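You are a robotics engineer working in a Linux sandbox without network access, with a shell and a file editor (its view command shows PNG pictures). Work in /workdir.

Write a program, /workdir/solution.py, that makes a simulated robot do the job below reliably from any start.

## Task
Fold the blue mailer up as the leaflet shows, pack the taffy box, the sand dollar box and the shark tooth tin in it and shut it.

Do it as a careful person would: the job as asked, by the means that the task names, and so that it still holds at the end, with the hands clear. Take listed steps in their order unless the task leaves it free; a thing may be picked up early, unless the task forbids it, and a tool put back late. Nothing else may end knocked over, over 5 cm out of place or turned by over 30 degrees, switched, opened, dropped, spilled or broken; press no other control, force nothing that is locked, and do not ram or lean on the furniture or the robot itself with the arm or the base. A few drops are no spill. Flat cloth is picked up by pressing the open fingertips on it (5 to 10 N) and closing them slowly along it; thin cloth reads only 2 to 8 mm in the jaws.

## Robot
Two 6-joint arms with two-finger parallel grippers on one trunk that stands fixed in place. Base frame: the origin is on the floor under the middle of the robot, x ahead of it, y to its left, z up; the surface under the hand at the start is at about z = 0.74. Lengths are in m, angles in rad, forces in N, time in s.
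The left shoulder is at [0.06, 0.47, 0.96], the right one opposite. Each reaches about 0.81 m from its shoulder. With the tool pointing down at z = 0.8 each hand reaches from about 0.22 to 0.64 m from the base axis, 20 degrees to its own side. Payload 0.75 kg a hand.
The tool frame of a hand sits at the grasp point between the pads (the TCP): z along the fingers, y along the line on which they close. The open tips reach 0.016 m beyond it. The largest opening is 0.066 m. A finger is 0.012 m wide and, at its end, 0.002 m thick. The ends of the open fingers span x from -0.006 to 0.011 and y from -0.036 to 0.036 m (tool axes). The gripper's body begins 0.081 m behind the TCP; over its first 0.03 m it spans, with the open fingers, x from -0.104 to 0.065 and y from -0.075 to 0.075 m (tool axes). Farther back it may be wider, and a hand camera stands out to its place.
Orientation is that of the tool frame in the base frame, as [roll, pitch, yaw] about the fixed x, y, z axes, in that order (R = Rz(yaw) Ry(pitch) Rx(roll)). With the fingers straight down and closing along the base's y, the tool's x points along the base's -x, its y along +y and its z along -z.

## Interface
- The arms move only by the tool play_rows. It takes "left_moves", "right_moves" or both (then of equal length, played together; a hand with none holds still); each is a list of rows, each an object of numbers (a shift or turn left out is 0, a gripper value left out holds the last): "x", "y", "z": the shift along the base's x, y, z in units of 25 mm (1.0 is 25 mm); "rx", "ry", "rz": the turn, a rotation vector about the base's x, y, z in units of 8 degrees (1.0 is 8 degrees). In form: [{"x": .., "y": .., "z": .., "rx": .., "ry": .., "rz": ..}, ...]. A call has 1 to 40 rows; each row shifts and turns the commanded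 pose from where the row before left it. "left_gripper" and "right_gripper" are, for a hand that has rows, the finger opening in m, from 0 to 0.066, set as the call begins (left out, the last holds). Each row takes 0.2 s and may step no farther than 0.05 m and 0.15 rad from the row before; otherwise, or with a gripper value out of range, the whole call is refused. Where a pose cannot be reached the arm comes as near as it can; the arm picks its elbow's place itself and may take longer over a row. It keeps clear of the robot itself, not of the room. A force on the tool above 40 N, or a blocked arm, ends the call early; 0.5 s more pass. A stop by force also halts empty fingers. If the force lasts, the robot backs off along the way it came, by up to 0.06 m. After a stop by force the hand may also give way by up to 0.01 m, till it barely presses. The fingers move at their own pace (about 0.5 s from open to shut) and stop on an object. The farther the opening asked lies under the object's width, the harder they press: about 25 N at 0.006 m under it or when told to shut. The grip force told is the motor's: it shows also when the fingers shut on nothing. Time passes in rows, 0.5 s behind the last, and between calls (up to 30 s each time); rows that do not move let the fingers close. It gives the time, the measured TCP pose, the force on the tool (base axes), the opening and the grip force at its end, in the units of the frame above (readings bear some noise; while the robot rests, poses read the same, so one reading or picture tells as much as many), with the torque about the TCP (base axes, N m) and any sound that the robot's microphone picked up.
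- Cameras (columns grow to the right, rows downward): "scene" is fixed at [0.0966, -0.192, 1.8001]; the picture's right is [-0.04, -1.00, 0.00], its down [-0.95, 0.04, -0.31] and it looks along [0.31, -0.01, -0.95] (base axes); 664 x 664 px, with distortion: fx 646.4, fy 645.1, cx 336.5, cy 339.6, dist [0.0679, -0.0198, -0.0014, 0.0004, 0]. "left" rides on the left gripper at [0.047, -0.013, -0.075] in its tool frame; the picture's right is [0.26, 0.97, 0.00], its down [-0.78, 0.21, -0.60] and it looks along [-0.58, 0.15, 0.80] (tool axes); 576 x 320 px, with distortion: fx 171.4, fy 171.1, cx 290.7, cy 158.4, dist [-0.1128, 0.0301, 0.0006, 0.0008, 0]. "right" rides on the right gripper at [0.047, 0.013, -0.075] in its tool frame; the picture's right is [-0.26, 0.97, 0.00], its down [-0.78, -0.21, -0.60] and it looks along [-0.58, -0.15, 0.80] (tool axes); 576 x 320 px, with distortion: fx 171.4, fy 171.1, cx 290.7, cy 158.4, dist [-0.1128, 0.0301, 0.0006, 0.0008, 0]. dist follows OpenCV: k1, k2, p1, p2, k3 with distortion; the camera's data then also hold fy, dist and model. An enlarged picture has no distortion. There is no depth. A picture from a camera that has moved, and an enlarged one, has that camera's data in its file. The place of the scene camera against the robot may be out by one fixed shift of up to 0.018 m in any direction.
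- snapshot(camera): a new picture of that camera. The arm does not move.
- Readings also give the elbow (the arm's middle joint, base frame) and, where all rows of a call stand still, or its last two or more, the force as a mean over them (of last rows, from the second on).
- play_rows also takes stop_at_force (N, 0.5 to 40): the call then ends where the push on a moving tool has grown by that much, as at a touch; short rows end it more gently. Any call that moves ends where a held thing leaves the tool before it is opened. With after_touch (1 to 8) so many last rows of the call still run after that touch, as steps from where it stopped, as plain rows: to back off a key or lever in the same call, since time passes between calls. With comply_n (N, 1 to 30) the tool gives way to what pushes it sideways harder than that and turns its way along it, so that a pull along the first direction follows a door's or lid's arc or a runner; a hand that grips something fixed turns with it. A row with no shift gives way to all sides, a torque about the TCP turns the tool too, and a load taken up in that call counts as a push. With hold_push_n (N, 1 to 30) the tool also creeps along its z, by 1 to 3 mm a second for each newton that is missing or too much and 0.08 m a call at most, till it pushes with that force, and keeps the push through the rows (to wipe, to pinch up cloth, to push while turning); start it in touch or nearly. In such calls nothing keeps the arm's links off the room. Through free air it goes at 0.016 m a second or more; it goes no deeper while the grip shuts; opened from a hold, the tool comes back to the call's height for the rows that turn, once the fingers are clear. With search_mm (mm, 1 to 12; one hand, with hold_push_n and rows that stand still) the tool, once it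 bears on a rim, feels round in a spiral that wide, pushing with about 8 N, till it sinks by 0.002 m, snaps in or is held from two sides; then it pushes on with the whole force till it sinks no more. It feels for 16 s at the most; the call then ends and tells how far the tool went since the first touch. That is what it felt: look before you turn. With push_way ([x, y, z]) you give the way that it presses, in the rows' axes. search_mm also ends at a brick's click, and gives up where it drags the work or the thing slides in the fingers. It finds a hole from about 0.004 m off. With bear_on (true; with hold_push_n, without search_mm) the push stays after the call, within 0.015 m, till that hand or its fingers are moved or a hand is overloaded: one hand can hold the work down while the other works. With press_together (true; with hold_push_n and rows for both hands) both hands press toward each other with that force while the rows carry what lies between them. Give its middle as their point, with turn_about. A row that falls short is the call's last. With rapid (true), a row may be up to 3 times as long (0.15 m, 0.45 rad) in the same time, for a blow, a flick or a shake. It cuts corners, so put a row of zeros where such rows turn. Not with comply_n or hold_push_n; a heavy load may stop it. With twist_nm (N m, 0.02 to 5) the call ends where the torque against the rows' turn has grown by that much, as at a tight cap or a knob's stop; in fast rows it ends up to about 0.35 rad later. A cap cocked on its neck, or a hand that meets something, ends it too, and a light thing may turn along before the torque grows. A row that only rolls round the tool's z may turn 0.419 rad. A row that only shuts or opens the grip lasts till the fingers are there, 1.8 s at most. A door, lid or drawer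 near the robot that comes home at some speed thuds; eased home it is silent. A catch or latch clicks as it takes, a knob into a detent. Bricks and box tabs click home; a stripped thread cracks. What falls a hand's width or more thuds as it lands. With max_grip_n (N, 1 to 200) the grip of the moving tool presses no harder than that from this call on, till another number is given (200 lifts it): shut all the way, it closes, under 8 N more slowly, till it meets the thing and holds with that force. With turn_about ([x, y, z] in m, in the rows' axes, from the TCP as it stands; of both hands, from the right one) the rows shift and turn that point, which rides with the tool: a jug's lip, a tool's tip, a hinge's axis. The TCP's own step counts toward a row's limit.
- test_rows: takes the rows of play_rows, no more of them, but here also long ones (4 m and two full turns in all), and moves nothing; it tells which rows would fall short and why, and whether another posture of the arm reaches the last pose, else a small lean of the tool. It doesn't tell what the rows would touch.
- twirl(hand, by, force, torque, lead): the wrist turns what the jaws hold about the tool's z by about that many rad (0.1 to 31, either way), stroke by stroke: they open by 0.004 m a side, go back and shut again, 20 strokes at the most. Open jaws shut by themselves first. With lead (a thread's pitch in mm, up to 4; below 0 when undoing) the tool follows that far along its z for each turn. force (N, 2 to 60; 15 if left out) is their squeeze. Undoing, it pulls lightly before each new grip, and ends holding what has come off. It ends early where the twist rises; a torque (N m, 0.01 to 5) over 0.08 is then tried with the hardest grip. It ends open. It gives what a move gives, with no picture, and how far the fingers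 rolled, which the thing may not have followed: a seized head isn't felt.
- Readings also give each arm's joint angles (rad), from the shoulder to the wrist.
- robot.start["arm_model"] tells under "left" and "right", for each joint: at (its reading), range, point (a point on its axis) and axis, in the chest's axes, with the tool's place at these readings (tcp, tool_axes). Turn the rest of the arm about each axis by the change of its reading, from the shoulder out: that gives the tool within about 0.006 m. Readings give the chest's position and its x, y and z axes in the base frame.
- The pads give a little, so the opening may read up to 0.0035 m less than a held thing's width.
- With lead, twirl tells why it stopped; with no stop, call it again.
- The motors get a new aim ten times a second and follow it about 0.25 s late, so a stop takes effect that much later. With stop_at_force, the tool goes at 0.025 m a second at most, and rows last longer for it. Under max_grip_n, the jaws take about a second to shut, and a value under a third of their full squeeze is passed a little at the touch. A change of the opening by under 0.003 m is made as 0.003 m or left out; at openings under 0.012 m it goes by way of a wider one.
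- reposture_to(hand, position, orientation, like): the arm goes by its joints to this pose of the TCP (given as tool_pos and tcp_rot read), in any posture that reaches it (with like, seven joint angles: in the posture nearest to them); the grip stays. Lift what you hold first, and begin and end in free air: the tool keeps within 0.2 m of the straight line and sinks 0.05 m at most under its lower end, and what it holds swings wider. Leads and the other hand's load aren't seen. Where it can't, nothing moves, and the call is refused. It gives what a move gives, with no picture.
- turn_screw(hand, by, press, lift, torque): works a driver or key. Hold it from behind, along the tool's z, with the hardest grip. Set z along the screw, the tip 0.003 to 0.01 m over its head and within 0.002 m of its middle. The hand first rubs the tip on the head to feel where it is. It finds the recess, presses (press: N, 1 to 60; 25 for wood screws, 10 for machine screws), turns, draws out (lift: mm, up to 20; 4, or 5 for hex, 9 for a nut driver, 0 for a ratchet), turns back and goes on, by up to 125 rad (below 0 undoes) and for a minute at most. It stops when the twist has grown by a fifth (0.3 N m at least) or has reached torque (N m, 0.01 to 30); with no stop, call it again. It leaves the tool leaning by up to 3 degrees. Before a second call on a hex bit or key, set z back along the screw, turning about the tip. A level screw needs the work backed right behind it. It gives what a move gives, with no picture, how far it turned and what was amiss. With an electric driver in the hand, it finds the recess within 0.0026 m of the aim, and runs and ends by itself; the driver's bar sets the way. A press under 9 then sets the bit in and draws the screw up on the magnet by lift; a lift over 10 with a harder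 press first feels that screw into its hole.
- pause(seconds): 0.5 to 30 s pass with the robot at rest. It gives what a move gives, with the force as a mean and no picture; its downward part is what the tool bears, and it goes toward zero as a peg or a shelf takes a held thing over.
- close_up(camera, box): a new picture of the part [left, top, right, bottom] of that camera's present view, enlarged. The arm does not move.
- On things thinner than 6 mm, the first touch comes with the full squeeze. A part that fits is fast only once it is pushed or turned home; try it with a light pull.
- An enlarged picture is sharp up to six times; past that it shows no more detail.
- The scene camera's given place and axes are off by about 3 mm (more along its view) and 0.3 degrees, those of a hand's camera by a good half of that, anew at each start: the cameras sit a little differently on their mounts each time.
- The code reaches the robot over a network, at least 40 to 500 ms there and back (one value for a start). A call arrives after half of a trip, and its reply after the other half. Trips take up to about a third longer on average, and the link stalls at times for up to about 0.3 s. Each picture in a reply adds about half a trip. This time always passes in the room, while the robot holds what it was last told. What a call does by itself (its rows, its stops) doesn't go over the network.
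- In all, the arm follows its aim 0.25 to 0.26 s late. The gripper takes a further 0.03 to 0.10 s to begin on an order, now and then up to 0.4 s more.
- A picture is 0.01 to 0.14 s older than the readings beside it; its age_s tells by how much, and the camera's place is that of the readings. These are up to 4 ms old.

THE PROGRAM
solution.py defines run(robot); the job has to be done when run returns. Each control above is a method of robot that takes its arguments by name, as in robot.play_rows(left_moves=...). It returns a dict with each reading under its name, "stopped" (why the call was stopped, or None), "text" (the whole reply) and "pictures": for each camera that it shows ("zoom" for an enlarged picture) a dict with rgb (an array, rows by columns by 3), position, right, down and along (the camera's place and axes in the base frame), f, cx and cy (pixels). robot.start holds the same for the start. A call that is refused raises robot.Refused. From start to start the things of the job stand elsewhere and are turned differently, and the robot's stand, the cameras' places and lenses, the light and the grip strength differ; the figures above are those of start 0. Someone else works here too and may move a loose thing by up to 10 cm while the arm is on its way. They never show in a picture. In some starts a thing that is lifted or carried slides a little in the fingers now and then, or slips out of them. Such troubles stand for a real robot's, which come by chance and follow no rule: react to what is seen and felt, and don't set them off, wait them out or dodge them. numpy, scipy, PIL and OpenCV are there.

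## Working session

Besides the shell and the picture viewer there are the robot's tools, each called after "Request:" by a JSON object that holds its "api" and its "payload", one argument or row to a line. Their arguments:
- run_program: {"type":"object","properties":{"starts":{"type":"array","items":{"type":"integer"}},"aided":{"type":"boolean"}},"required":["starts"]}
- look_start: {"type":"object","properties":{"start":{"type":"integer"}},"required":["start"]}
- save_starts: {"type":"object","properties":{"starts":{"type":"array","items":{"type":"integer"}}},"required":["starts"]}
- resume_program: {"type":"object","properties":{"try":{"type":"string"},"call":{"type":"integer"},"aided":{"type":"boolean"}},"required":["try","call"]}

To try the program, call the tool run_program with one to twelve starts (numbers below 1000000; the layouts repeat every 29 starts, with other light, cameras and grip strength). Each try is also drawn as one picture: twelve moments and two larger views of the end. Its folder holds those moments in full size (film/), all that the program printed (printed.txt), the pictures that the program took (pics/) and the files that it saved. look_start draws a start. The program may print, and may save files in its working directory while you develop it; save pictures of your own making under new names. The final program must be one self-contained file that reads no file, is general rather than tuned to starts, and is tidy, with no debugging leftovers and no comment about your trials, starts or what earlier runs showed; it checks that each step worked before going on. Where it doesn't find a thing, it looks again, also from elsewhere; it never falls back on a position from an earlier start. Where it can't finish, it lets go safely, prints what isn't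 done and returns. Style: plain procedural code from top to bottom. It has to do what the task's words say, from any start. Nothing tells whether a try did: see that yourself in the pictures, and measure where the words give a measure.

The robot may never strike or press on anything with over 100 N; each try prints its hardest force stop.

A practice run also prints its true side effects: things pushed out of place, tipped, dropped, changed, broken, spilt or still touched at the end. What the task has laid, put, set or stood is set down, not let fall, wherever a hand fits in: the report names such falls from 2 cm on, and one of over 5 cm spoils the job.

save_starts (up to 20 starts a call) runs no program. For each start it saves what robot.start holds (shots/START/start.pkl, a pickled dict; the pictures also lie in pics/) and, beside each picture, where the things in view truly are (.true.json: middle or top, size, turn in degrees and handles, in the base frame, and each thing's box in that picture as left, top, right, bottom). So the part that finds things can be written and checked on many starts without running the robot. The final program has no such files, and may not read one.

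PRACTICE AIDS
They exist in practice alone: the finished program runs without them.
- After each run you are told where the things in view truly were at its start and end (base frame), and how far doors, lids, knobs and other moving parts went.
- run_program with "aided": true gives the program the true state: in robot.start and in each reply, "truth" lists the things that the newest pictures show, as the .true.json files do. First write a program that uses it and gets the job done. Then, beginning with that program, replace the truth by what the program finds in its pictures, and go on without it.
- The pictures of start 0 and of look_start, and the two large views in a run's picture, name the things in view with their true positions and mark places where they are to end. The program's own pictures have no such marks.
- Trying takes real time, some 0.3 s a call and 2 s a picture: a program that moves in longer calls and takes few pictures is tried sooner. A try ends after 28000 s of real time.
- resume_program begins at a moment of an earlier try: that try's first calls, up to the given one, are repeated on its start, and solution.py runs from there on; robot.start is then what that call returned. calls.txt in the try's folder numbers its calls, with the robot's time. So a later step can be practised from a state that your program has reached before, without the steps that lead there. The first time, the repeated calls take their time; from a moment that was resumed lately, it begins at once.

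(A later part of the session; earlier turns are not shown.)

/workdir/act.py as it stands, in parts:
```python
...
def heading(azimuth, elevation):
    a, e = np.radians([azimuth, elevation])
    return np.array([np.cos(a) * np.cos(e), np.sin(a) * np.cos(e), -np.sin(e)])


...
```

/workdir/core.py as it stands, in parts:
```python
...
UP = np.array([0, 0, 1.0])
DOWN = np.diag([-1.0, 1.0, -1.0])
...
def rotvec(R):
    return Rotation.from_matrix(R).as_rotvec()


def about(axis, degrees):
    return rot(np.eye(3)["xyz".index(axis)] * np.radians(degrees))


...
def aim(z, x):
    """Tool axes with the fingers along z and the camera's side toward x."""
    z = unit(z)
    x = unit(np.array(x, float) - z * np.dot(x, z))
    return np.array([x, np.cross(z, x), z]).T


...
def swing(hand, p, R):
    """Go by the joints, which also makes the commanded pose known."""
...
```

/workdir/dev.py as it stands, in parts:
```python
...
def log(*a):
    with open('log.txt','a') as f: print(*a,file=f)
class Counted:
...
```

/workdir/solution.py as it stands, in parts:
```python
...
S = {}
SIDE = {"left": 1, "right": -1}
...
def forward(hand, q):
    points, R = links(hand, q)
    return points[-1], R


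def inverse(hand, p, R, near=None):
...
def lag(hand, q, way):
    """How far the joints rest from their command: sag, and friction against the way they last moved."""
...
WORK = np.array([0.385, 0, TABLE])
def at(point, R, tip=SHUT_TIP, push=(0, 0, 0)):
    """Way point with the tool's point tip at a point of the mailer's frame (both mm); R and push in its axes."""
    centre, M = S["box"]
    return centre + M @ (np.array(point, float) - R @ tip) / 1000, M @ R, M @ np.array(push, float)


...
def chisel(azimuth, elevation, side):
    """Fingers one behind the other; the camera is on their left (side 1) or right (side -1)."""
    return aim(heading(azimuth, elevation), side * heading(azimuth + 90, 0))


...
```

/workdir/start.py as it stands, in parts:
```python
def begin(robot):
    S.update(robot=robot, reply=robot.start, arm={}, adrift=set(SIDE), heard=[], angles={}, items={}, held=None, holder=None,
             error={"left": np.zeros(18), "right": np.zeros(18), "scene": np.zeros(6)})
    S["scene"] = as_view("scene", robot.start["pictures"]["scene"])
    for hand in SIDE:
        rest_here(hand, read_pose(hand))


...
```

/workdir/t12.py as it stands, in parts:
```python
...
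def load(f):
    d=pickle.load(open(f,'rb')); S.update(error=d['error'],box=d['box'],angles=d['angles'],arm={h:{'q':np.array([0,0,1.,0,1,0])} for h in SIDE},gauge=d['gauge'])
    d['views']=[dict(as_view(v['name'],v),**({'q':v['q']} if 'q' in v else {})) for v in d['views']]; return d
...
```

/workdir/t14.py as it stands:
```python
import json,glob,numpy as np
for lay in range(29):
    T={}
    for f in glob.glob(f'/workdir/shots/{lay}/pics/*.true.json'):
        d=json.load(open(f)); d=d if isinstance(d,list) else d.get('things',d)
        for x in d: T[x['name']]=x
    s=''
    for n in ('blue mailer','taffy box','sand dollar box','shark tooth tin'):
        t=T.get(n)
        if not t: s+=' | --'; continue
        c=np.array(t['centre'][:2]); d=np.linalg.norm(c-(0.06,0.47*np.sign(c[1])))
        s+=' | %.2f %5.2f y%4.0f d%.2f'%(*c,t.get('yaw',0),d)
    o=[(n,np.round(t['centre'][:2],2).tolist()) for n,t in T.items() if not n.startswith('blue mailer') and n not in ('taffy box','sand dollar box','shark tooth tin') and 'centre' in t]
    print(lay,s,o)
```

```bash
cd /workdir && grep -h -A7 "STOP call" runs/05[0-5]_*/log.txt | grep -v LOOK | cut -c1-170 | head -120
```

```text
  STOP call 371 stopped in row 2 (right hand): the force on the tool passed its limit at 40 N (the readings are from after the
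UPSET folding the right side stopped in row 2 (right hand): the force on the tool passed its limit at 40 N (the readings are from after the stop); the commanded pose is n
STEP folding the right side
--
  STOP call 214 stopped in row 5 (right hand): the force on the tool passed its limit at 40 N (the readings are from after the
UPSET folding the back wall stopped in row 5 (right hand): the force on the tool passed its limit at 40 N (the readings are from after the stop); the commanded pose is no
STEP folding the back wall
--
  STOP call 472 stopped in row 6 (left hand): the held thing left the tool; the commanded pose is now the measured one
UPSET packing the taffy box stopped in row 6 (left hand): the held thing left the tool; the commanded pose is now the measured one
STEP packing the taffy box
  taffy box inside 0.00 [-40. -14.   0.] at [-443.   -5.    8.] yaw 8 tilt 0
  taffy box seen [-1.  0.  0.] err [-4. -0.] y1
   gripped l tip [-443   -8    5] d [-1 -1 -1] F [0 1 3] w44 box(0 0 y1)  
--
  STOP call 355 stopped in row 2 (left hand): the held thing left the tool; the commanded pose is now the measured one
   pinch l tip [-84  -1  21] d [0 0 0] F [2 1 1] w13 box(1 1 y-1)  lI=109 lT=70
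   hard l tip [-84  -2  21] d [0 0 0] F [-3 -1  0] w8 box(1 1 y-1)  
  TEXT 358 heard: click
   eased l tip [-85  -2  18] d [ 0 -2  2] F [ 0 -1 18] w9 box(1 1 y-1)  B=88 lI=97 lT=83
   off l tip [-82   1 108] d [3 1 8] F [ 0  0 -7] w40 box(4 5 y-1)  
CKPT folding the left side 369 t=542
--
  STOP call 405 stopped in row 2 (right hand): the held thing left the tool; the commanded pose is now the measured one
   pinch r tip [84 -1 20] d [0 0 0] F [0 0 0] w12 box(0 -0 y0)  rI=107 rT=70
   hard r tip [84 -1 20] d [0 0 0] F [ 2 -2  0] w8 box(-1 -0 y-1)  rI=111
  TEXT 408 heard: click
   eased r tip [84 -1 18] d [-1 -1  2] F [ 0  0 15] w9 box(-1 1 y-1)  rI=99 rT=81
   off r tip [ 81   2 105] d [-4  2  5] F [-1  1 -7] w40 box(-4 5 y-1)  
CKPT folding the right side 419 t=612
--
  STOP call 359 stopped in row 2 (left hand): the held thing left the tool; the commanded pose is now the measured one
   pinch l tip [-84  -1  19] d [0 0 0] F [-4 -3  0] w11 box(0 -1 y-1)  lI=107 lT=70
   hard l tip [-84  -1  19] d [0 0 0] F [-5 -3  1] w8 box(1 -0 y-1)  lI=111
   eased l tip [-84   0  19] d [1 0 3] F [-1  0 19] w8 box(1 -0 y-1)  lI=108
   hard l tip [-80   4  26] d [5 4 9] F [3 3 0] w8 box(6 4 y-1)  
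  TEXT 368 heard: click
   eased l tip [-81   3  24] d [4 3 8] F [ 5  4 20] w9 box(5 3 y-1) t1 B=88 lI=99 lT=81
   off l tip [-82   3 108] d [3 3 8] F [ 1  1 -6] w40 box(5 5 y-1)  
--
  STOP call 414 stopped in row 2 (right hand): the held thing left the tool; the commanded pose is now the measured one
   pinch r tip [81 -1 21] d [0 0 0] F [-3  2  0] w21 box(2 -2 y1)  rI=87 rT=77
   pinch r tip [82  0 20] d [-3  0  2] F [-8  5  5] w11 box(-1 -1 y1)  rI=106 rT=70
   hard r tip [82  0 20] d [-3  0  2] F [-8  4  2] w8 box(-2 -1 y-0)  rI=111
   eased r tip [83  0 19] d [-2  0  3] F [ 2 -1 17] w8 box(-2 -1 y-0) t1 rI=107 rT=73
   hard r tip [80  4 26] d [-5  4  9] F [-3  2  0] w8 box(-4 1 y-0)  rI=103 rT=78
  TEXT 424 heard: click
   eased r tip [81  2 25] d [-4  2  9] F [-6  4 22] w8 box(-4 -0 y-0) t1 rI=99 rT=81
--
  STOP call 97 stopped in row 1 (right hand): the held thing left the tool; the commanded pose is now the measured one
UPSET setting the sand dollar box aside stopped in row 1 (right hand): the held thing left the tool; the commanded pose is now the measured one
STEP setting the sand dollar box aside
  sand dollar box seen [ 1. -2.  0.] err [1. 0.] y0
   gripped r tip [ 337 -153    5] d [ 0  0 -1] F [-1 -4  4] w51 box(-0 0 y0)  
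  sand dollar box seen [ 0.  0. -0.] err [1. 0.] y0
CKPT setting the sand dollar box aside 135 t=187
--
  STOP call 360 stopped in row 2 (left hand): the held thing left the tool; the commanded pose is now the measured one
   pinch l tip [-84   0  20] d [0 0 0] F [1 1 0] w11 box(-1 0 y-1)  lI=107 lT=70
   hard l tip [-85   0  20] d [0 0 0] F [-3 -2  1] w8 box(0 0 y-1)  lI=110
  TEXT 363 heard: click
   eased l tip [-85   0  19] d [0 0 3] F [ 0  2 16] w9 box(0 0 y-1)  lI=99 lT=82
   off l tip [-82   3 108] d [3 3 8] F [ 1  0 -6] w40 box(4 4 y-1)  
CKPT folding the left side 374 t=595
--
  STOP call 362 stopped in row 2 (left hand): the held thing left the tool; the commanded pose is now the measured one
   pinch l tip [-83   1  21] d [0 0 0] F [2 1 0] w21 box(-5 -1 y-0)  lI=83 lT=82
   pinch l tip [-83   1  21] d [2 1 3] F [-2 -1  2] w12 box(-1 -1 y-0)  lI=104 lT=71
   hard l tip [-83   1  21] d [2 1 3] F [5 4 4] w8 box(1 0 y-0)  lI=111
   eased l tip [-84   1  21] d [1 1 5] F [ 5  3 19] w8 box(0 -1 y-0)  
   hard l tip [-81   5  26] d [4 5 9] F [2 1 0] w8 box(3 5 y1)  
   eased l tip [-82   3  26] d [ 3  3 10] F [ 1  1 22] w8 box(2 3 y1) t1 lI=107
   hard l tip [-80   5  28] d [ 5  5 11] F [8 5 0] w8 box(4 6 y1)  
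--
  STOP call 473 stopped in row 2 (right hand): the held thing left the tool; the commanded pose is now the measured one
   pinch r tip [84 -1 19] d [0 0 0] F [-3  1  1] w11 box(-2 -2 y2)  rI=107 rT=70
   hard r tip [84 -1 20] d [0 0 0] F [-2  2  1] w8 box(-3 -2 y1)  rI=110
   eased r tip [84 -2 19] d [-1 -2  3] F [-7  3 18] w8 box(-3 -2 y1)  rI=108
   hard r tip [79  4 27] d [-6  4 10] F [-1  1  0] w8 box(-9 3 y1) t1 rI=102 rT=78
  TEXT 482 heard: click
   eased r tip [80  3 26] d [-5  3 10] F [-11   9  22] w9 box(-8 3 y1) t2 B=89 rI=99 rT=81
   off r tip [ 80   4 108] d [-5  4  8] F [-1  1 -6] w39 box(-9 5 y1)  Lid=-24
--
  STOP call 570 stopped in row 1 (left hand): the held thing left the tool; the commanded pose is now the measured one
UPSET packing the taffy box stopped in row 1 (left hand): the held thing left the tool; the commanded pose is now the measured one
STEP packing the taffy box
  taffy box inside 0.00 [-40. -14.   0.] at [-456.  -41.    8.] yaw 0 tilt 0
  taffy box seen [-82. -17.   0.] err [-8. -1.] y2
  taffy box seen [-2. -2.  0.] err [-6.  2.] y0
--
  STOP call 367 stopped in row 2 (left hand): the held thing left the tool; the commanded pose is now the measured one
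   pinch l tip [-78   0  20] d [0 0 0] F [4 3 1] w20 box(2 0 y-1)  lI=79 lT=86
  STOP call 368 stopped in row 2 (left hand): the held thing left the tool; the commanded pose is now the measured one
   pinch l tip [-84   1  22] d [0 0 0] F [4 2 0] w11 box(-0 1 y-1) t1 lI=106 lT=71
   hard l tip [-84   0  22] d [ 0 -1  0] F [-5 -3  0] w8 box(1 1 y-1)  lI=110
   eased l tip [-85  -1  20] d [ 0 -1  4] F [ 1  1 18] w9 box(-0 0 y-1)  lI=104 lT=76
   hard l tip [-80   3  27] d [ 5  3 10] F [ 1  1 -1] w8 box(5 3 y-1)  
  TEXT 377 heard: click
   eased l tip [-81   2  26] d [ 4  2 10] F [ 6  4 23] w9 box(5 2 y-1) t1 lI=99 lT=82
   off l tip [-80   2 108] d [5 2 8] F [ 0  0 -7] w40 box(8 6 y-1)  
--
  STOP call 448 stopped in row 2 (right hand): the held thing left the tool; the commanded pose is now the measured one
   pinch r tip [78  0 20] d [0 0 0] F [-7  5  0] w20 box(-3 -1 y0)  rI=79 rT=86
  STOP call 449 stopped in row 2 (right hand): the held thing left the tool; the commanded pose is now the measured one
   pinch r tip [82  2 23] d [0 0 0] F [-4  3 -1] w10 box(-3 1 y0) t1 rI=108 rT=70
   hard r tip [82  1 23] d [ 0 -1  0] F [2 0 0] w8 box(-3 1 y0)  
   eased r tip [84 -1 20] d [-1 -1  4] F [ 3 -2 19] w8 box(-2 -1 y0)  rT=74
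   hard r tip [79  4 27] d [-6  4 10] F [-1  1  0] w8 box(-7 4 y0)  rI=102 rT=78
  TEXT 458 heard: click
   eased r tip [80  4 26] d [-5  4 10] F [-10   7  24] w9 box(-6 3 y0) t1 rI=99 rT=82
   off r tip [ 80   2 107] d [-5  2  7] F [-1  0 -6] w40 box(-7 5 y0)  
--
  STOP call 356 stopped in row 2 (left hand): the held thing left the tool; the commanded pose is now the measured one
   pinch l tip [-80  -2  21] d [0 0 0] F [-5 -4  1] w22 box(-1 -0 y0)  lI=89 lT=75
   pinch l tip [-81  -1  21] d [ 4 -1  3] F [8 4 4] w13 box(2 -0 y0)  lI=102 lT=72
   hard l tip [-81  -1  20] d [ 4 -1  2] F [4 1 3] w8 box(4 1 y0)  lI=111
   eased l tip [-82  -1  20] d [ 3 -1  4] F [ 3  2 19] w8 box(3 1 y0) t1 
   hard l tip [-80   2  27] d [ 5  2 10] F [-1 -2  0] w8 box(5 4 y0)  
   eased l tip [-81   3  27] d [ 4  3 11] F [ 3  2 22] w9 box(5 4 y0) t1 lI=104 lT=76
   hard l tip [-80   4  28] d [ 5  4 11] F [ 3  2 -1] w8 box(5 6 y1)  
```

```bash
cd /workdir; cat dg.py
```

```text
# digest of run logs: dg.py runs/055*
import sys,re,numpy as np
for r in sys.argv[1:]:
    print('==',r); step=''; ins=[]
    for l in open(r+'/log.txt'):
        l=l.rstrip()
        if l.startswith('STEP'): step=l[5:]; continue
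        why=''
        if re.search('UPSET|NOT DONE|SHORT|FAIL|GIVE|thud|NOT FOUND',l): why='!'
        m=re.search(r'd \[([^\]]*)\] F \[([^\]]*)\] w\d+ box\((\S+) (\S+) y(\S+)\) (t\d+)?',l)
        if m and 'slid' not in l:
            d,F=[np.array(x.split(),float) for x in m.groups()[:2]]
            if np.linalg.norm(F)>33: why+='F'
            if np.linalg.norm(d)>13 and 'eased' not in l: why+='d'
            if m[6] and int(m[6][1:])>2: why+='t'
            if (np.hypot(float(m[3]),float(m[4]))>9 or abs(float(m[5]))>4) and not re.search('tuck15|  off',l): why+='b'
        m=re.search(r'(\w+) \w+ inside (\S+) .* at \[([^\]]*)\] yaw (\S+) tilt (\S+)',l)
        if m: ins.append('%s %s [%s] y%s t%s'%(m[1][:2],m[2],' '.join(m[3].replace('.','').split()),m[4],m[5]))
        if l.startswith('END'): ins.append(l)
        if why: print('  ',why,step[-14:],'|',re.sub(r'\s+',' ',l)[:150])
    print('   ',' | '.join(ins))
```

```bash
cd /workdir && grep -h SHORT runs/05*/log.txt | cut -c1-170 | sort | uniq -c | sort -rn | head -20; grep -l SHORT runs/05*/log.txt; python3 t14.py | head -40; cat > t16.py <<'E'
import sys,io,contextlib,numpy as np,pickle,glob,json
src=open('/workdir/solution.py').read(); G={}; exec(src,G); S=G['S']
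import os; os.makedirs('/tmp/dry',exist_ok=True); os.chdir('/tmp/dry')
S['error']={'left':np.zeros(18),'right':np.zeros(18)}; S['angles']={}
class X(Exception): pass
def glide(goals,grip=None):
    for h,(p,R) in goals.items():
        p=p-.06*G['UP']; print('  ',h,'tcp',p.round(3),'wrist',(p-.2*R[:,2]).round(3),'x',R[:,0].round(2),'strain %.2f'%G['strain'](h,p,R))
    raise X
G['glide']=glide
for lay in range(29):
    T={}
    for f in glob.glob(f'/workdir/shots/{lay}/pics/*.true.json'):
        d=json.load(open(f)); d=d if isinstance(d,list) else d.get('things',d)
        for x in d: T[x['name']]=x
    m=T['blue mailer']; S['box']=np.array([*m['centre'][:2],.74]),G['about']('z',m['yaw'])
    if m['centre'][0]>.32: continue
    print(lay,S['box'][0].round(3),m['yaw'])
    try: G['lay_out']()
    except X: pass
E
python3 t16.py
```

```text
      1   SHORT call 154 right row 1 (row 1: the arm would meet the robot's body; short by 0.007 m and 0.0 rad)
      1   SHORT call 154 left  row 2 (row 2: joint 6 at its end (1 is at the shoulder); short by 0.034 m and 0.017 rad)
      1   SHORT call 150 left  row 15 (row 15: joint 6 at its end (1 is at the shoulder); short by 0.004 m and 0.105 rad)
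      1   SHORT call 139 left  row 21 (row 21: joint 4 at its end (1 is at the shoulder); short by 0.002 m and 0.052 rad)
      1   SHORT call 129 right row 1 (row 1: the arm would meet the robot's body; short by 0.012 m and 0.017 rad)
      1   SHORT call 128 right row 1 (row 1: the arm would meet the robot's body; short by 0.017 m and 0.017 rad)
      1   SHORT call 128 right row 1 (row 1: the arm would meet the robot's body; short by 0.006 m and 0.0 rad)
      1   SHORT call 127 right row 3 (row 3: the arm would meet the robot's body; short by 0.013 m and 0.0 rad)
      1   SHORT call 126 right row 8 (row 8: the arm would meet the robot's body; short by 0.011 m and 0.017 rad)
      1   SHORT call 125 left  row 15 (row 15: joint 6 at its end (1 is at the shoulder); short by 0.004 m and 0.087 rad)
      1   SHORT call 110 left  row 1 (row 1: joint 6 at its end (1 is at the shoulder); short by 0.007 m and 0.017 rad)
runs/053_start0/log.txt
runs/053_start9/log.txt
runs/054_start21/log.txt
runs/055_start21/log.txt
runs/055_start25/log.txt
0  | 0.37 -0.08 y-104 d0.50 | 0.66  0.11 y-152 d0.70 | 0.57 -0.30 y  48 d0.54 | 0.45 -0.34 y -26 d0.41 []
1  | 0.30  0.03 y -98 d0.51 | 0.58  0.21 y   9 d0.58 | 0.57 -0.12 y  35 d0.62 | 0.40 -0.21 y -67 d0.43 []
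2  | 0.34 -0.09 y-115 d0.47 | 0.45  0.25 y -49 d0.45 | 0.36 -0.36 y-151 d0.32 | 0.43 -0.46 y  50 d0.37 []
3  | 0.40  0.10 y -62 d0.50 | 0.53  0.36 y-113 d0.48 | 0.53 -0.20 y  26 d0.54 | 0.43 -0.18 y-113 d0.47 []
4  | 0.36  0.07 y -70 d0.50 | 0.66  0.36 y-150 d0.61 | 0.60 -0.09 y 157 d0.66 | 0.56 -0.32 y 138 d0.53 []
5  | 0.35  0.17 y -59 d0.42 | 0.56  0.41 y  -7 d0.50 | 0.57 -0.11 y 136 d0.62 | 0.55  0.05 y 118 d0.65 []
6  | 0.28 -0.02 y-102 d0.50 | 0.59  0.20 y-101 d0.59 | 0.53 -0.25 y 100 d0.52 | 0.31 -0.37 y-122 d0.27 []
7  | 0.34  0.01 y-127 d0.53 | 0.46  0.31 y-120 d0.43 | 0.56 -0.23 y -94 d0.56 | 0.41 -0.30 y  61 d0.39 []
8  | 0.33 -0.03 y -69 d0.52 | 0.61  0.27 y-145 d0.59 | 0.57 -0.14 y  23 d0.61 | 0.49 -0.27 y-151 d0.47 []
9  | 0.36  0.03 y -91 d0.53 | 0.65  0.28 y  78 d0.62 | 0.52 -0.21 y-166 d0.53 | 0.43 -0.26 y 108 d0.43 []
10  | 0.30 -0.11 y -60 d0.43 | 0.40  0.19 y-172 d0.45 | 0.49 -0.35 y -33 d0.45 | 0.31 -0.38 y  69 d0.27 []
11  | 0.37  0.09 y -89 d0.49 | 0.50  0.34 y -82 d0.46 | 0.43 -0.30 y  34 d0.40 | 0.47 -0.13 y-125 d0.54 []
12  | 0.30  0.05 y -63 d0.48 | 0.59  0.24 y  80 d0.58 | 0.39 -0.42 y 104 d0.33 | 0.58 -0.14 y -14 d0.62 []
13  | 0.33  0.07 y -97 d0.48 | 0.41  0.37 y  46 d0.36 | 0.44 -0.16 y-157 d0.49 | 0.29 -0.24 y-163 d0.32 []
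14  | 0.30  0.14 y-115 d0.41 | 0.65  0.22 y 113 d0.64 | 0.43 -0.17 y  61 d0.47 | 0.25 -0.24 y 165 d0.30 []
15  | 0.35  0.03 y -38 d0.53 | 0.33  0.31 y -83 d0.31 | 0.50 -0.18 y  -9 d0.53 | 0.64 -0.26 y  79 d0.62 []
16  | 0.37 -0.01 y -85 d0.55 | 0.49  0.23 y 107 d0.49 | 0.39 -0.31 y-140 d0.37 | 0.52 -0.21 y 101 d0.53 []
17  | 0.41  0.08 y -64 d0.52 | 0.71  0.31 y -40 d0.67 | 0.41 -0.23 y-131 d0.43 | 0.33 -0.15 y 108 d0.42 []
18  | 0.32 -0.07 y-102 d0.48 | 0.53  0.18 y 147 d0.55 | 0.64 -0.14 y 126 d0.67 | 0.40 -0.28 y 128 d0.39 []
19  | 0.37  0.10 y-120 d0.48 | 0.55  0.34 y -79 d0.50 | 0.49 -0.15 y-179 d0.54 | 0.50 -0.28 y -71 d0.48 []
20  | 0.31  0.01 y -78 d0.53 | 0.48  0.25 y 133 d0.47 | 0.55 -0.23 y  77 d0.54 | 0.44 -0.27 y -43 d0.43 []
21  | 0.26 -0.03 y-103 d0.48 | 0.47  0.21 y  27 d0.48 | 0.43 -0.30 y 170 d0.41 | 0.34 -0.39 y  59 d0.29 []
22  | 0.38 -0.02 y -79 d0.55 | 0.64  0.27 y-116 d0.61 | 0.47 -0.34 y   6 d0.43 | 0.56 -0.30 y  54 d0.52 []
23  | 0.36  0.17 y -77 d0.43 | 0.65  0.24 y -65 d0.63 | 0.56 -0.16 y  70 d0.59 | 0.53 -0.04 y  -8 d0.64 []
24  | 0.40  0.10 y-115 d0.50 | 0.58  0.29 y  21 d0.55 | 0.63 -0.15 y  25 d0.65 | 0.67 -0.30 y -69 d0.63 []
25  | 0.27  0.01 y -80 d0.51 | 0.45  0.28 y-115 d0.44 | 0.39 -0.29 y  31 d0.37 | 0.29 -0.28 y-130 d0.30 []
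26  | 0.35 -0.04 y-101 d0.51 | 0.61  0.28 y  18 d0.58 | 0.62 -0.25 y-130 d0.61 | 0.42 -0.27 y 100 d0.41 []
27  | 0.37  0.11 y -78 d0.48 | 0.70  0.23 y 163 d0.68 | 0.39 -0.18 y-144 d0.44 | 0.30 -0.10 y   8 d0.44 []
28  | 0.43  0.07 y 180 d0.54 | 0.36  0.35 y -10 d0.32 | 0.30 -0.39 y  72 d0.26 | 0.40 -0.30 y  14 d0.38 []
1 [0.301 0.025 0.74 ] -98.0
   left tcp [0.317 0.141 0.76 ] wrist [0.327 0.198 0.951] x [ 0.17  0.94 -0.29] strain 0.73
   right tcp [ 0.284 -0.093  0.76 ] wrist [ 0.299 -0.176  0.941] x [ 0.16 -0.89 -0.42] strain 0.80
6 [ 0.275 -0.023  0.74 ] -102.0
   left tcp [0.299 0.091 0.76 ] wrist [0.31  0.149 0.951] x [ 0.17  0.94 -0.29] strain 0.71
   right tcp [ 0.25  -0.139  0.76 ] wrist [ 0.265 -0.223  0.941] x [ 0.16 -0.89 -0.42] strain 0.87
10 [ 0.298 -0.113  0.74 ] -60.0
   left tcp [0.314 0.015 0.76 ] wrist [0.324 0.072 0.951] x [ 0.17  0.94 -0.29] strain 0.81
   right tcp [ 0.281 -0.243  0.76 ] wrist [ 0.296 -0.326  0.941] x [ 0.16 -0.89 -0.42] strain 0.80
12 [0.296 0.047 0.74 ] -63.0
   left tcp [0.319 0.174 0.76 ] wrist [0.329 0.231 0.951] x [ 0.17  0.94 -0.29] strain 0.75
   right tcp [ 0.272 -0.082  0.76 ] wrist [ 0.287 -0.165  0.941] x [ 0.16 -0.89 -0.42] strain 0.81
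14 [0.304 0.137 0.74 ] -115.0
   left tcp [0.354 0.243 0.76 ] wrist [0.364 0.3   0.951] x [ 0.17  0.94 -0.29] strain 0.71
   right tcp [0.253 0.029 0.76 ] wrist [ 0.268 -0.054  0.941] x [ 0.16 -0.89 -0.42] strain 0.79
18 [ 0.316 -0.068  0.74 ] -102.0
   left tcp [0.34  0.046 0.76 ] wrist [0.351 0.104 0.951] x [ 0.17  0.94 -0.29] strain 0.80
   right tcp [ 0.291 -0.184  0.76 ] wrist [ 0.306 -0.268  0.941] x [ 0.16 -0.89 -0.42] strain 0.80
20 [0.307 0.006 0.74 ] -78.0
   left tcp [0.363 0.122 0.76 ] wrist [0.373 0.18  0.951] x [ 0.17  0.94 -0.29] strain 0.73
   right tcp [ 0.25 -0.11  0.76] wrist [ 0.26  -0.168  0.951] x [ 0.17 -0.94 -0.29] strain 0.82
21 [ 0.264 -0.03   0.74 ] -103.0
   left tcp [0.29  0.084 0.76 ] wrist [0.301 0.141 0.951] x [ 0.17  0.94 -0.29] strain 0.71
   right tcp [ 0.236 -0.144  0.76 ] wrist [ 0.247 -0.201  0.951] x [ 0.17 -0.94 -0.29] strain 0.88
25 [0.274 0.008 0.74 ] -80.0
   left tcp [0.334 0.122 0.76 ] wrist [0.344 0.18  0.951] x [ 0.17  0.94 -0.29] strain 0.69
   right tcp [ 0.213 -0.108  0.76 ] wrist [ 0.228 -0.192  0.941] x [ 0.16 -0.89 -0.42] strain 0.93
```

```bash
cd /workdir && cat > e30.py <<'E'


def run(robot):
    begin(Counted(robot))
    h='right'
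    swing(h,np.array([.35,-.2,.9]),DOWN)
    p0,R0=S['arm'][h]['command']
    for name,R in (('railx',aim(heading(85,73),-UP)),('raily',DOWN),('down90',about('z',90)@DOWN),('down-90',about('z',-90)@DOWN),('down180',about('z',150)@DOWN)):
        for y in (0.0,-0.12,-0.24,-0.36):
            poses=[(np.array([x,y,.76]),R) for x in np.arange(.32,.13,-.01)]
            rows=[]; a=(p0,R0)
            for b in poses:
                v=np.r_[(b[0]-a[0])/.025,np.degrees(rotvec(b[1]@a[1].T))/8]; a=b
                rows.append(dict(zip(("x","y","z","rx","ry","rz"),map(float,v))))
            r=robot.test_rows(right_moves=rows)
            log(name,y,r['text'][:330].replace('\n',' | '))
E
./mk core.py dev.py see.py find.py act.py start.py e30.py
```

```text
(no output)
```

Request:
{"api": "run_program", "payload": {
  "starts": [25],
  "aided": true
}}

```text
start 25: the program ran to its end; ended at 4 s after 21 calls; force stops 0; side effects: none; picture: runs/056_start25/film.png
truly, at the start (base frame, m): blue mailer middle [0.274, 0.008, 0.741], turned -80.0 degrees; taffy box middle [0.453, 0.275, 0.748], turned -115.0 degrees; blue mailer inside top [0.278, 0.009, 0.743], turned -80.0 degrees; sand dollar box middle [0.388, -0.289, 0.748], turned 31.0 degrees; shark tooth tin middle [0.29, -0.278, 0.748], turned -130.0 degrees; blue mailer left outer wall middle [0.253, 0.123, 0.741], turned to -0.0 degrees (shut 90.0, open 0.0); blue mailer back wall middle [0.353, 0.023, 0.741], turned to -0.0 degrees (shut 90.0, open 0.0); blue mailer left back ear middle [0.332, 0.128, 0.741], turned to 0.0 degrees (shut 90.0, open 0.0); blue mailer left wall top middle [0.247, 0.155, 0.741], turned to -0.0 degrees (shut 90.0, open 0.0); blue mailer front wall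 middle [0.195, -0.007, 0.741], turned to 0.0 degrees (shut 90.0, open 0.0); blue mailer left front ear middle [0.177, 0.099, 0.741], turned to -0.0 degrees (shut 90.0, open 0.0); blue mailer left inner wall middle [0.241, 0.186, 0.741], turned to -0.0 degrees (shut 90.0, open 0.0); blue mailer right inner wall middle [0.307, -0.17, 0.741], turned to -0.0 degrees (shut 90.0, open 0.0); blue mailer left lid wing middle [0.413, 0.133, 0.741], turned to 0.0 degrees (shut 90.0, open 0.0); blue mailer lid middle [0.431, 0.037, 0.741], turned to -0.0 degrees (shut 90.0, open 0.0); blue mailer right wall top middle [0.301, -0.139, 0.741], turned to -0.0 degrees (shut 90.0, open 0.0)
truly, at the end (base frame, m): blue mailer middle [0.274, 0.008, 0.741], turned -80.0 degrees; taffy box middle [0.453, 0.275, 0.748], turned -115.0 degrees; blue mailer inside top [0.278, 0.009, 0.743], turned -80.0 degrees; sand dollar box middle [0.388, -0.289, 0.748], turned 31.0 degrees; shark tooth tin middle [0.29, -0.278, 0.748], turned -130.0 degrees; blue mailer right inner wall middle [0.307, -0.17, 0.741], turned to -0.0 degrees (shut 90.0, open 0.0); blue mailer right wall top middle [0.301, -0.139, 0.741], turned to -0.0 degrees (shut 90.0, open 0.0); blue mailer right outer wall middle [0.295, -0.108, 0.741], turned to -0.0 degrees (shut 90.0, open 0.0); blue mailer right back ear middle [0.371, -0.083, 0.741], turned to 0.0 degrees (shut 90.0, open 0.0); blue mailer right front ear middle [0.216, -0.112, 0.741], turned to -0.0 degrees (shut 90.0, open 0.0); blue mailer right lid wing middle [0.449, -0.059, 0.741], turned to 0.0 degrees (shut 90.0, open 0.0); blue mailer back wall middle [0.353, 0.023, 0.741], turned to -0.0 degrees (shut 90.0, open 0.0); blue mailer front wall middle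 [0.195, -0.007, 0.741], turned to 0.0 degrees (shut 90.0, open 0.0); blue mailer lid middle [0.431, 0.037, 0.741], turned to -0.0 degrees (shut 90.0, open 0.0); blue mailer left outer wall middle [0.253, 0.123, 0.741], turned to -0.0 degrees (shut 90.0, open 0.0); blue mailer left back ear middle [0.332, 0.128, 0.741], turned to 0.0 degrees (shut 90.0, open 0.0)
truly, parts that move: blue mailer left outer wall turns from 90 (shut) to 0 (open) degrees: -0 at the start, -0 to -0 on the way, -0 at the end; blue mailer back wall turns from 90 (shut) to 0 (open) degrees: -0 at the start, -0 to -0 on the way, -0 at the end; blue mailer left back ear turns from 90 (shut) to 0 (open) degrees: 0 at the start, 0 to 0 on the way, 0 at the end; blue mailer left wall top turns from 90 (shut) to 0 (open) degrees: -0 at the start, -0 to -0 on the way, -0 at the end; blue mailer front wall turns from 90 (shut) to 0 (open) degrees: 0 at the start, 0 to 0 on the way, 0 at the end; blue mailer left front ear turns from 90 (shut) to 0 (open) degrees: -0 at the start, -0 to -0 on the way, -0 at the end; blue mailer left inner wall turns from 90 (shut) to 0 (open) degrees: -0 at the start, -0 to -0 on the way, -0 at the end; blue mailer right inner wall turns from 90 (shut) to 0 (open) degrees: -0 at the start, -0 to -0 on the way, -0 at the end
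```

```bash
cd /workdir && cut -c1-200 runs/056_start25/log.txt
```

```text
railx 0.0 right hand would fall short: row 8, 9, 10, 11, 12, 13, 14, 15, 16, 17, 18, 19 (row 8: the arm would meet the robot's body; short by 0.007 m and 0.0 rad; no clear posture reaches the last pos
railx -0.12 right hand would fall short: row 8, 9, 10, 11, 12, 13, 14, 15, 16, 17, 18, 19 (row 8: the arm would meet the robot's body; short by 0.007 m and 0.0 rad; no clear posture reaches the last p
railx -0.24 right hand would fall short: row 8, 9, 10, 11, 12, 13, 14, 15, 16, 17, 18, 19 (row 8: the arm would meet the robot's body; short by 0.007 m and 0.0 rad; no clear posture reaches the last p
railx -0.36 right hand would fall short: row 8, 9, 10, 11, 12, 13, 14, 15, 16, 17, 18, 19 (row 8: the arm would meet the robot's body; short by 0.007 m and 0.0 rad; no clear posture reaches the last p
raily 0.0 right hand would fall short: row 10, 11, 12, 13, 14, 15, 16, 17, 18, 19 (row 10: the arm would meet the robot's body; short by 0.007 m and 0.0 rad; no clear posture reaches the last pose fro
raily -0.12 right hand would fall short: row 10, 11, 12, 13, 14, 15, 16, 17, 18, 19 (row 10: the arm would meet the robot's body; short by 0.007 m and 0.0 rad; no clear posture reaches the last pose f
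raily -0.24 right hand would fall short: row 10, 11, 12, 13, 14, 15, 16, 17, 18, 19 (row 10: the arm would meet the robot's body; short by 0.008 m and 0.0 rad; no clear posture reaches the last pose f
raily -0.36 right hand would fall short: row 10, 11, 12, 13, 14, 15, 16, 17, 18, 19 (row 10: the arm would meet the robot's body; short by 0.007 m and 0.0 rad; no clear posture reaches the last pose f
down90 0.0 right hand would fall short: row 8, 9, 10, 11, 12, 13, 14, 15, 16, 17, 18, 19 (row 8: the arm would meet the robot's body; short by 0.003 m and 0.0 rad; no clear posture reaches the last po
down90 -0.12 right hand would fall short: row 8, 9, 10, 11, 12, 13, 14, 15, 16, 17, 18, 19 (row 8: the arm would meet the robot's body; short by 0.003 m and 0.0 rad; no clear posture reaches the last 
down90 -0.24 right hand would fall short: row 8, 9, 10, 11, 12, 13, 14, 15, 16, 17, 18, 19 (row 8: the arm would meet the robot's body; short by 0.003 m and 0.0 rad; no clear posture reaches the last 
down90 -0.36 right hand would fall short: row 8, 9, 10, 11, 12, 13, 14, 15, 16, 17, 18, 19 (row 8: the arm would meet the robot's body; short by 0.003 m and 0.0 rad; no clear posture reaches the last 
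down-90 0.0 right hand would fall short: row 8, 9, 10, 11, 12, 13, 14, 15, 16, 17, 18, 19 (row 8: the arm would meet the robot's body; short by 0.003 m and 0.0 rad; no clear posture reaches the last p
down-90 -0.12 right hand would fall short: row 8, 9, 10, 11, 12, 13, 14, 15, 16, 17, 18, 19 (row 8: the arm would meet the robot's body; short by 0.003 m and 0.0 rad; no clear posture reaches the last
down-90 -0.24 right hand would fall short: row 8, 9, 10, 11, 12, 13, 14, 15, 16, 17, 18, 19 (row 8: the arm would meet the robot's body; short by 0.003 m and 0.0 rad; no clear posture reaches the last
down-90 -0.36 right hand would fall short: row 8, 9, 10, 11, 12, 13, 14, 15, 16, 17, 18, 19 (row 8: the arm would meet the robot's body; short by 0.003 m and 0.0 rad; no clear posture reaches the last
down180 0.0 right hand would fall short: row 11, 12, 13, 14, 15, 16, 17, 18, 19 (row 11: the arm would meet the robot's body; short by 0.011 m and 0.0 rad; no clear posture reaches the last pose from 
down180 -0.12 right hand would fall short: row 11, 12, 13, 14, 15, 16, 17, 18, 19 (row 11: the arm would meet the robot's body; short by 0.011 m and 0.0 rad; no clear posture reaches the last pose fro
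down180 -0.24 right hand would fall short: row 11, 12, 13, 14, 15, 16, 17, 18, 19 (row 11: the arm would meet the robot's body; short by 0.01 m and 0.0 rad; no clear posture reaches the last pose from
down180 -0.36 right hand would fall short: row 11, 12, 13, 14, 15, 16, 17, 18, 19 (row 11: the arm would meet the robot's body; short by 0.011 m and 0.0 rad; no clear posture reaches the last pose fro
```

```bash
cd /workdir && ./B && cat > t17.py <<'E'
import numpy as np
G={}; exec(open('/workdir/solution.py').read(),G); globals().update(G)
S['error']={'left':np.zeros(18),'right':np.zeros(18)}; S['box']=WORK,about('z',-90)
for hand in SIDE:
    s=-SIDE[hand]; R=about("x",16)@chisel(90+90*s,90,s)
    p,R,_=at((85*s,0,20),R); q=inverse(hand,p,R)
    for way in (np.zeros(6),np.array([0,1,1,0,0,0]),np.array([0,-1,-1,0,0,0])):
        print(hand,way,(S['box'][1].T@(forward(hand,q-lag(hand,q,way))[0]-p)*1e3).round(1))
E
python3 t17.py; grep -c "held thing left" runs/055_*/log.txt; grep -h "hard \|eased \|click" runs/055_start{2,3,5,10,12,15,21,24}/log.txt | cut -c1-120 | head -70
```

```text
left [0. 0. 0. 0. 0. 0.] [ 4.8  3.3 11.1]
left [0 1 1 0 0 0] [0.5 0.3 2.2]
left [ 0 -1 -1  0  0  0] [ 8.9  6.2 20.2]
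right [0. 0. 0. 0. 0. 0.] [-4.8  3.3 11.1]
right [0 1 1 0 0 0] [-0.5  0.3  2.2]
right [ 0 -1 -1  0  0  0] [-8.9  6.2 20.2]
runs/055_start10/log.txt:2
runs/055_start12/log.txt:2
runs/055_start15/log.txt:3
runs/055_start18/log.txt:4
runs/055_start2/log.txt:2
runs/055_start21/log.txt:2
runs/055_start24/log.txt:0
runs/055_start25/log.txt:0
runs/055_start3/log.txt:1
runs/055_start5/log.txt:1
   hard l tip [-84   0  22] d [ 0 -1  0] F [-5 -3  0] w8 box(1 1 y-1)  lI=110
   eased l tip [-85  -1  20] d [ 0 -1  4] F [ 1  1 18] w9 box(-0 0 y-1)  lI=104 lT=76
   hard l tip [-80   3  27] d [ 5  3 10] F [ 1  1 -1] w8 box(5 3 y-1)  
  TEXT 377 heard: click
   eased l tip [-81   2  26] d [ 4  2 10] F [ 6  4 23] w9 box(5 2 y-1) t1 lI=99 lT=82
   hard r tip [85 -1 21] d [ 0 -1  3] F [-1  1  1] w8 box(0 2 y-1)  rI=111 rT=69
  TEXT 427 heard: click
   eased r tip [85 -1 18] d [ 0 -1  2] F [-1  0 25] w9 box(0 2 y-1)  rI=97 rT=84
   hard l tip [-81  -1  20] d [ 4 -1  2] F [4 1 3] w8 box(4 1 y0)  lI=111
   eased l tip [-82  -1  20] d [ 3 -1  4] F [ 3  2 19] w8 box(3 1 y0) t1 
   hard l tip [-80   2  27] d [ 5  2 10] F [-1 -2  0] w8 box(5 4 y0)  
   eased l tip [-81   3  27] d [ 4  3 11] F [ 3  2 22] w9 box(5 4 y0) t1 lI=104 lT=76
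   hard l tip [-80   4  28] d [ 5  4 11] F [ 3  2 -1] w8 box(5 6 y1)  
  TEXT 372 heard: click
   eased l tip [-82   3  28] d [ 3  3 12] F [-1 -2 24] w9 box(4 5 y0) t1 B=88 lI=98 lT=82
   hard r tip [83  0 22] d [-2  0  4] F [-9  5  2] w9 box(-2 0 y1)  rI=110 rT=70
  TEXT 422 heard: click
   eased r tip [84 -1 20] d [-1 -1  4] F [ 2 -2 25] w9 box(-2 0 y1)  rI=98 rT=82
   hard l tip [-82   0  20] d [3 0 2] F [12  7  0] w8 box(4 -3 y-2)  lI=110
   eased l tip [-84   0  19] d [1 0 3] F [ 0  2 15] w8 box(2 -3 y-1) t1 lI=106
   hard l tip [-80   3  27] d [ 5  3 10] F [5 3 0] w8 box(6 2 y-1)  lI=102 lT=78
  TEXT 354 heard: click
   eased l tip [-81   3  25] d [4 3 9] F [ 9  6 22] w9 box(5 2 y-1) t1 lI=93 lT=87
   hard r tip [84 -1 19] d [-1 -1  1] F [-8  6  1] w8 box(-1 -3 y0)  rI=111 rT=69
  TEXT 403 heard: click
   eased r tip [84 -1 16] d [-1 -1  0] F [ 3 -1 22] w9 box(0 -2 y-1)  B=89 rI=96 rT=84
   hard l tip [-84  -2  21] d [0 0 0] F [-3 -1  0] w8 box(1 1 y-1)  
  TEXT 358 heard: click
   eased l tip [-85  -2  18] d [ 0 -2  2] F [ 0 -1 18] w9 box(1 1 y-1)  B=88 lI=97 lT=83
   hard r tip [84 -1 20] d [0 0 0] F [ 2 -2  0] w8 box(-1 -0 y-1)  rI=111
  TEXT 408 heard: click
   eased r tip [84 -1 18] d [-1 -1  2] F [ 0  0 15] w9 box(-1 1 y-1)  rI=99 rT=81
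   hard l tip [-84  -1  19] d [0 0 0] F [-5 -3  1] w8 box(1 -0 y-1)  lI=111
   eased l tip [-84   0  19] d [1 0 3] F [-1  0 19] w8 box(1 -0 y-1)  lI=108
   hard l tip [-80   4  26] d [5 4 9] F [3 3 0] w8 box(6 4 y-1)  
  TEXT 368 heard: click
   eased l tip [-81   3  24] d [4 3 8] F [ 5  4 20] w9 box(5 3 y-1) t1 B=88 lI=99 lT=81
   hard r tip [82  0 20] d [-3  0  2] F [-8  4  2] w8 box(-2 -1 y-0)  rI=111
   eased r tip [83  0 19] d [-2  0  3] F [ 2 -1 17] w8 box(-2 -1 y-0) t1 rI=107 rT=73
   hard r tip [80  4 26] d [-5  4  9] F [-3  2  0] w8 box(-4 1 y-0)  rI=103 rT=78
  TEXT 424 heard: click
   eased r tip [81  2 25] d [-4  2  9] F [-6  4 22] w8 box(-4 -0 y-0) t1 rI=99 rT=81
   hard l tip [-85   0  20] d [0 0 0] F [-3 -2  1] w8 box(0 0 y-1)  lI=110
  TEXT 363 heard: click
   eased l tip [-85   0  19] d [0 0 3] F [ 0  2 16] w9 box(0 0 y-1)  lI=99 lT=82
   hard r tip [82 -1 20] d [-3 -1  2] F [-10   6   0] w17 box(1 -2 y0)  
   eased r tip [82 -1 19] d [-3 -1  3] F [ 5 -4 23] w17 box(1 -2 y0)  rI=91
   hard r tip [82  1 21] d [-3  1  4] F [-2  0  0] w8 box(-3 -0 y0)  rI=109 rT=71
  TEXT 419 heard: click
   eased r tip [85 -2 11] d [ 0 -2 -5] F [-6  4 17] w8 box(-0 -0 y0)  B=89 rI=96 rT=84
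   hard l tip [-84  -2  22] d [ 1 -2  4] F [6 3 0] w8 box(-0 -1 y-1)  lI=110
   eased l tip [-84  -2  21] d [ 1 -2  5] F [ 3  1 27] w8 box(-0 -1 y-1)  lI=104 lT=77
   hard l tip [-85   0  22] d [0 0 5] F [ 1  1 -1] w8 box(-1 2 y0)  
  TEXT 404 heard: click
   eased l tip [-86   1  22] d [-1  1  6] F [ 1  0 26] w8 box(-1 2 y0)  B=88 lI=99 lT=81
   hard r tip [82  1 23] d [ 0 -1  0] F [2 0 0] w8 box(-3 1 y0)  
   eased r tip [84 -1 20] d [-1 -1  4] F [ 3 -2 19] w8 box(-2 -1 y0)  rT=74
   hard r tip [79  4 27] d [-6  4 10] F [-1  1  0] w8 box(-7 4 y0)  rI=102 rT=78
  TEXT 458 heard: click
   eased r tip [80  4 26] d [-5  4 10] F [-10   7  24] w9 box(-6 3 y0) t1 rI=99 rT=82
   hard l tip [-84  -2  16] d [ 1 -2 -2] F [6 3 0] w8 box(1 -1 y-1)  lI=110
  TEXT 342 heard: click
   eased l tip [-85  -1  15] d [ 0 -1 -1] F [-3 -1 24] w8 box(1 -1 y-1)  lI=97 lT=84
   hard r tip [83 -1 18] d [-2 -1  0] F [-10   7   1] w8 box(-2 1 y1)  rI=110
  TEXT 390 heard: click
   eased r tip [84 -2 15] d [-1 -2 -1] F [ 0  0 22] w9 box(-2 1 y1)  B=89 rI=97 rT=83
```

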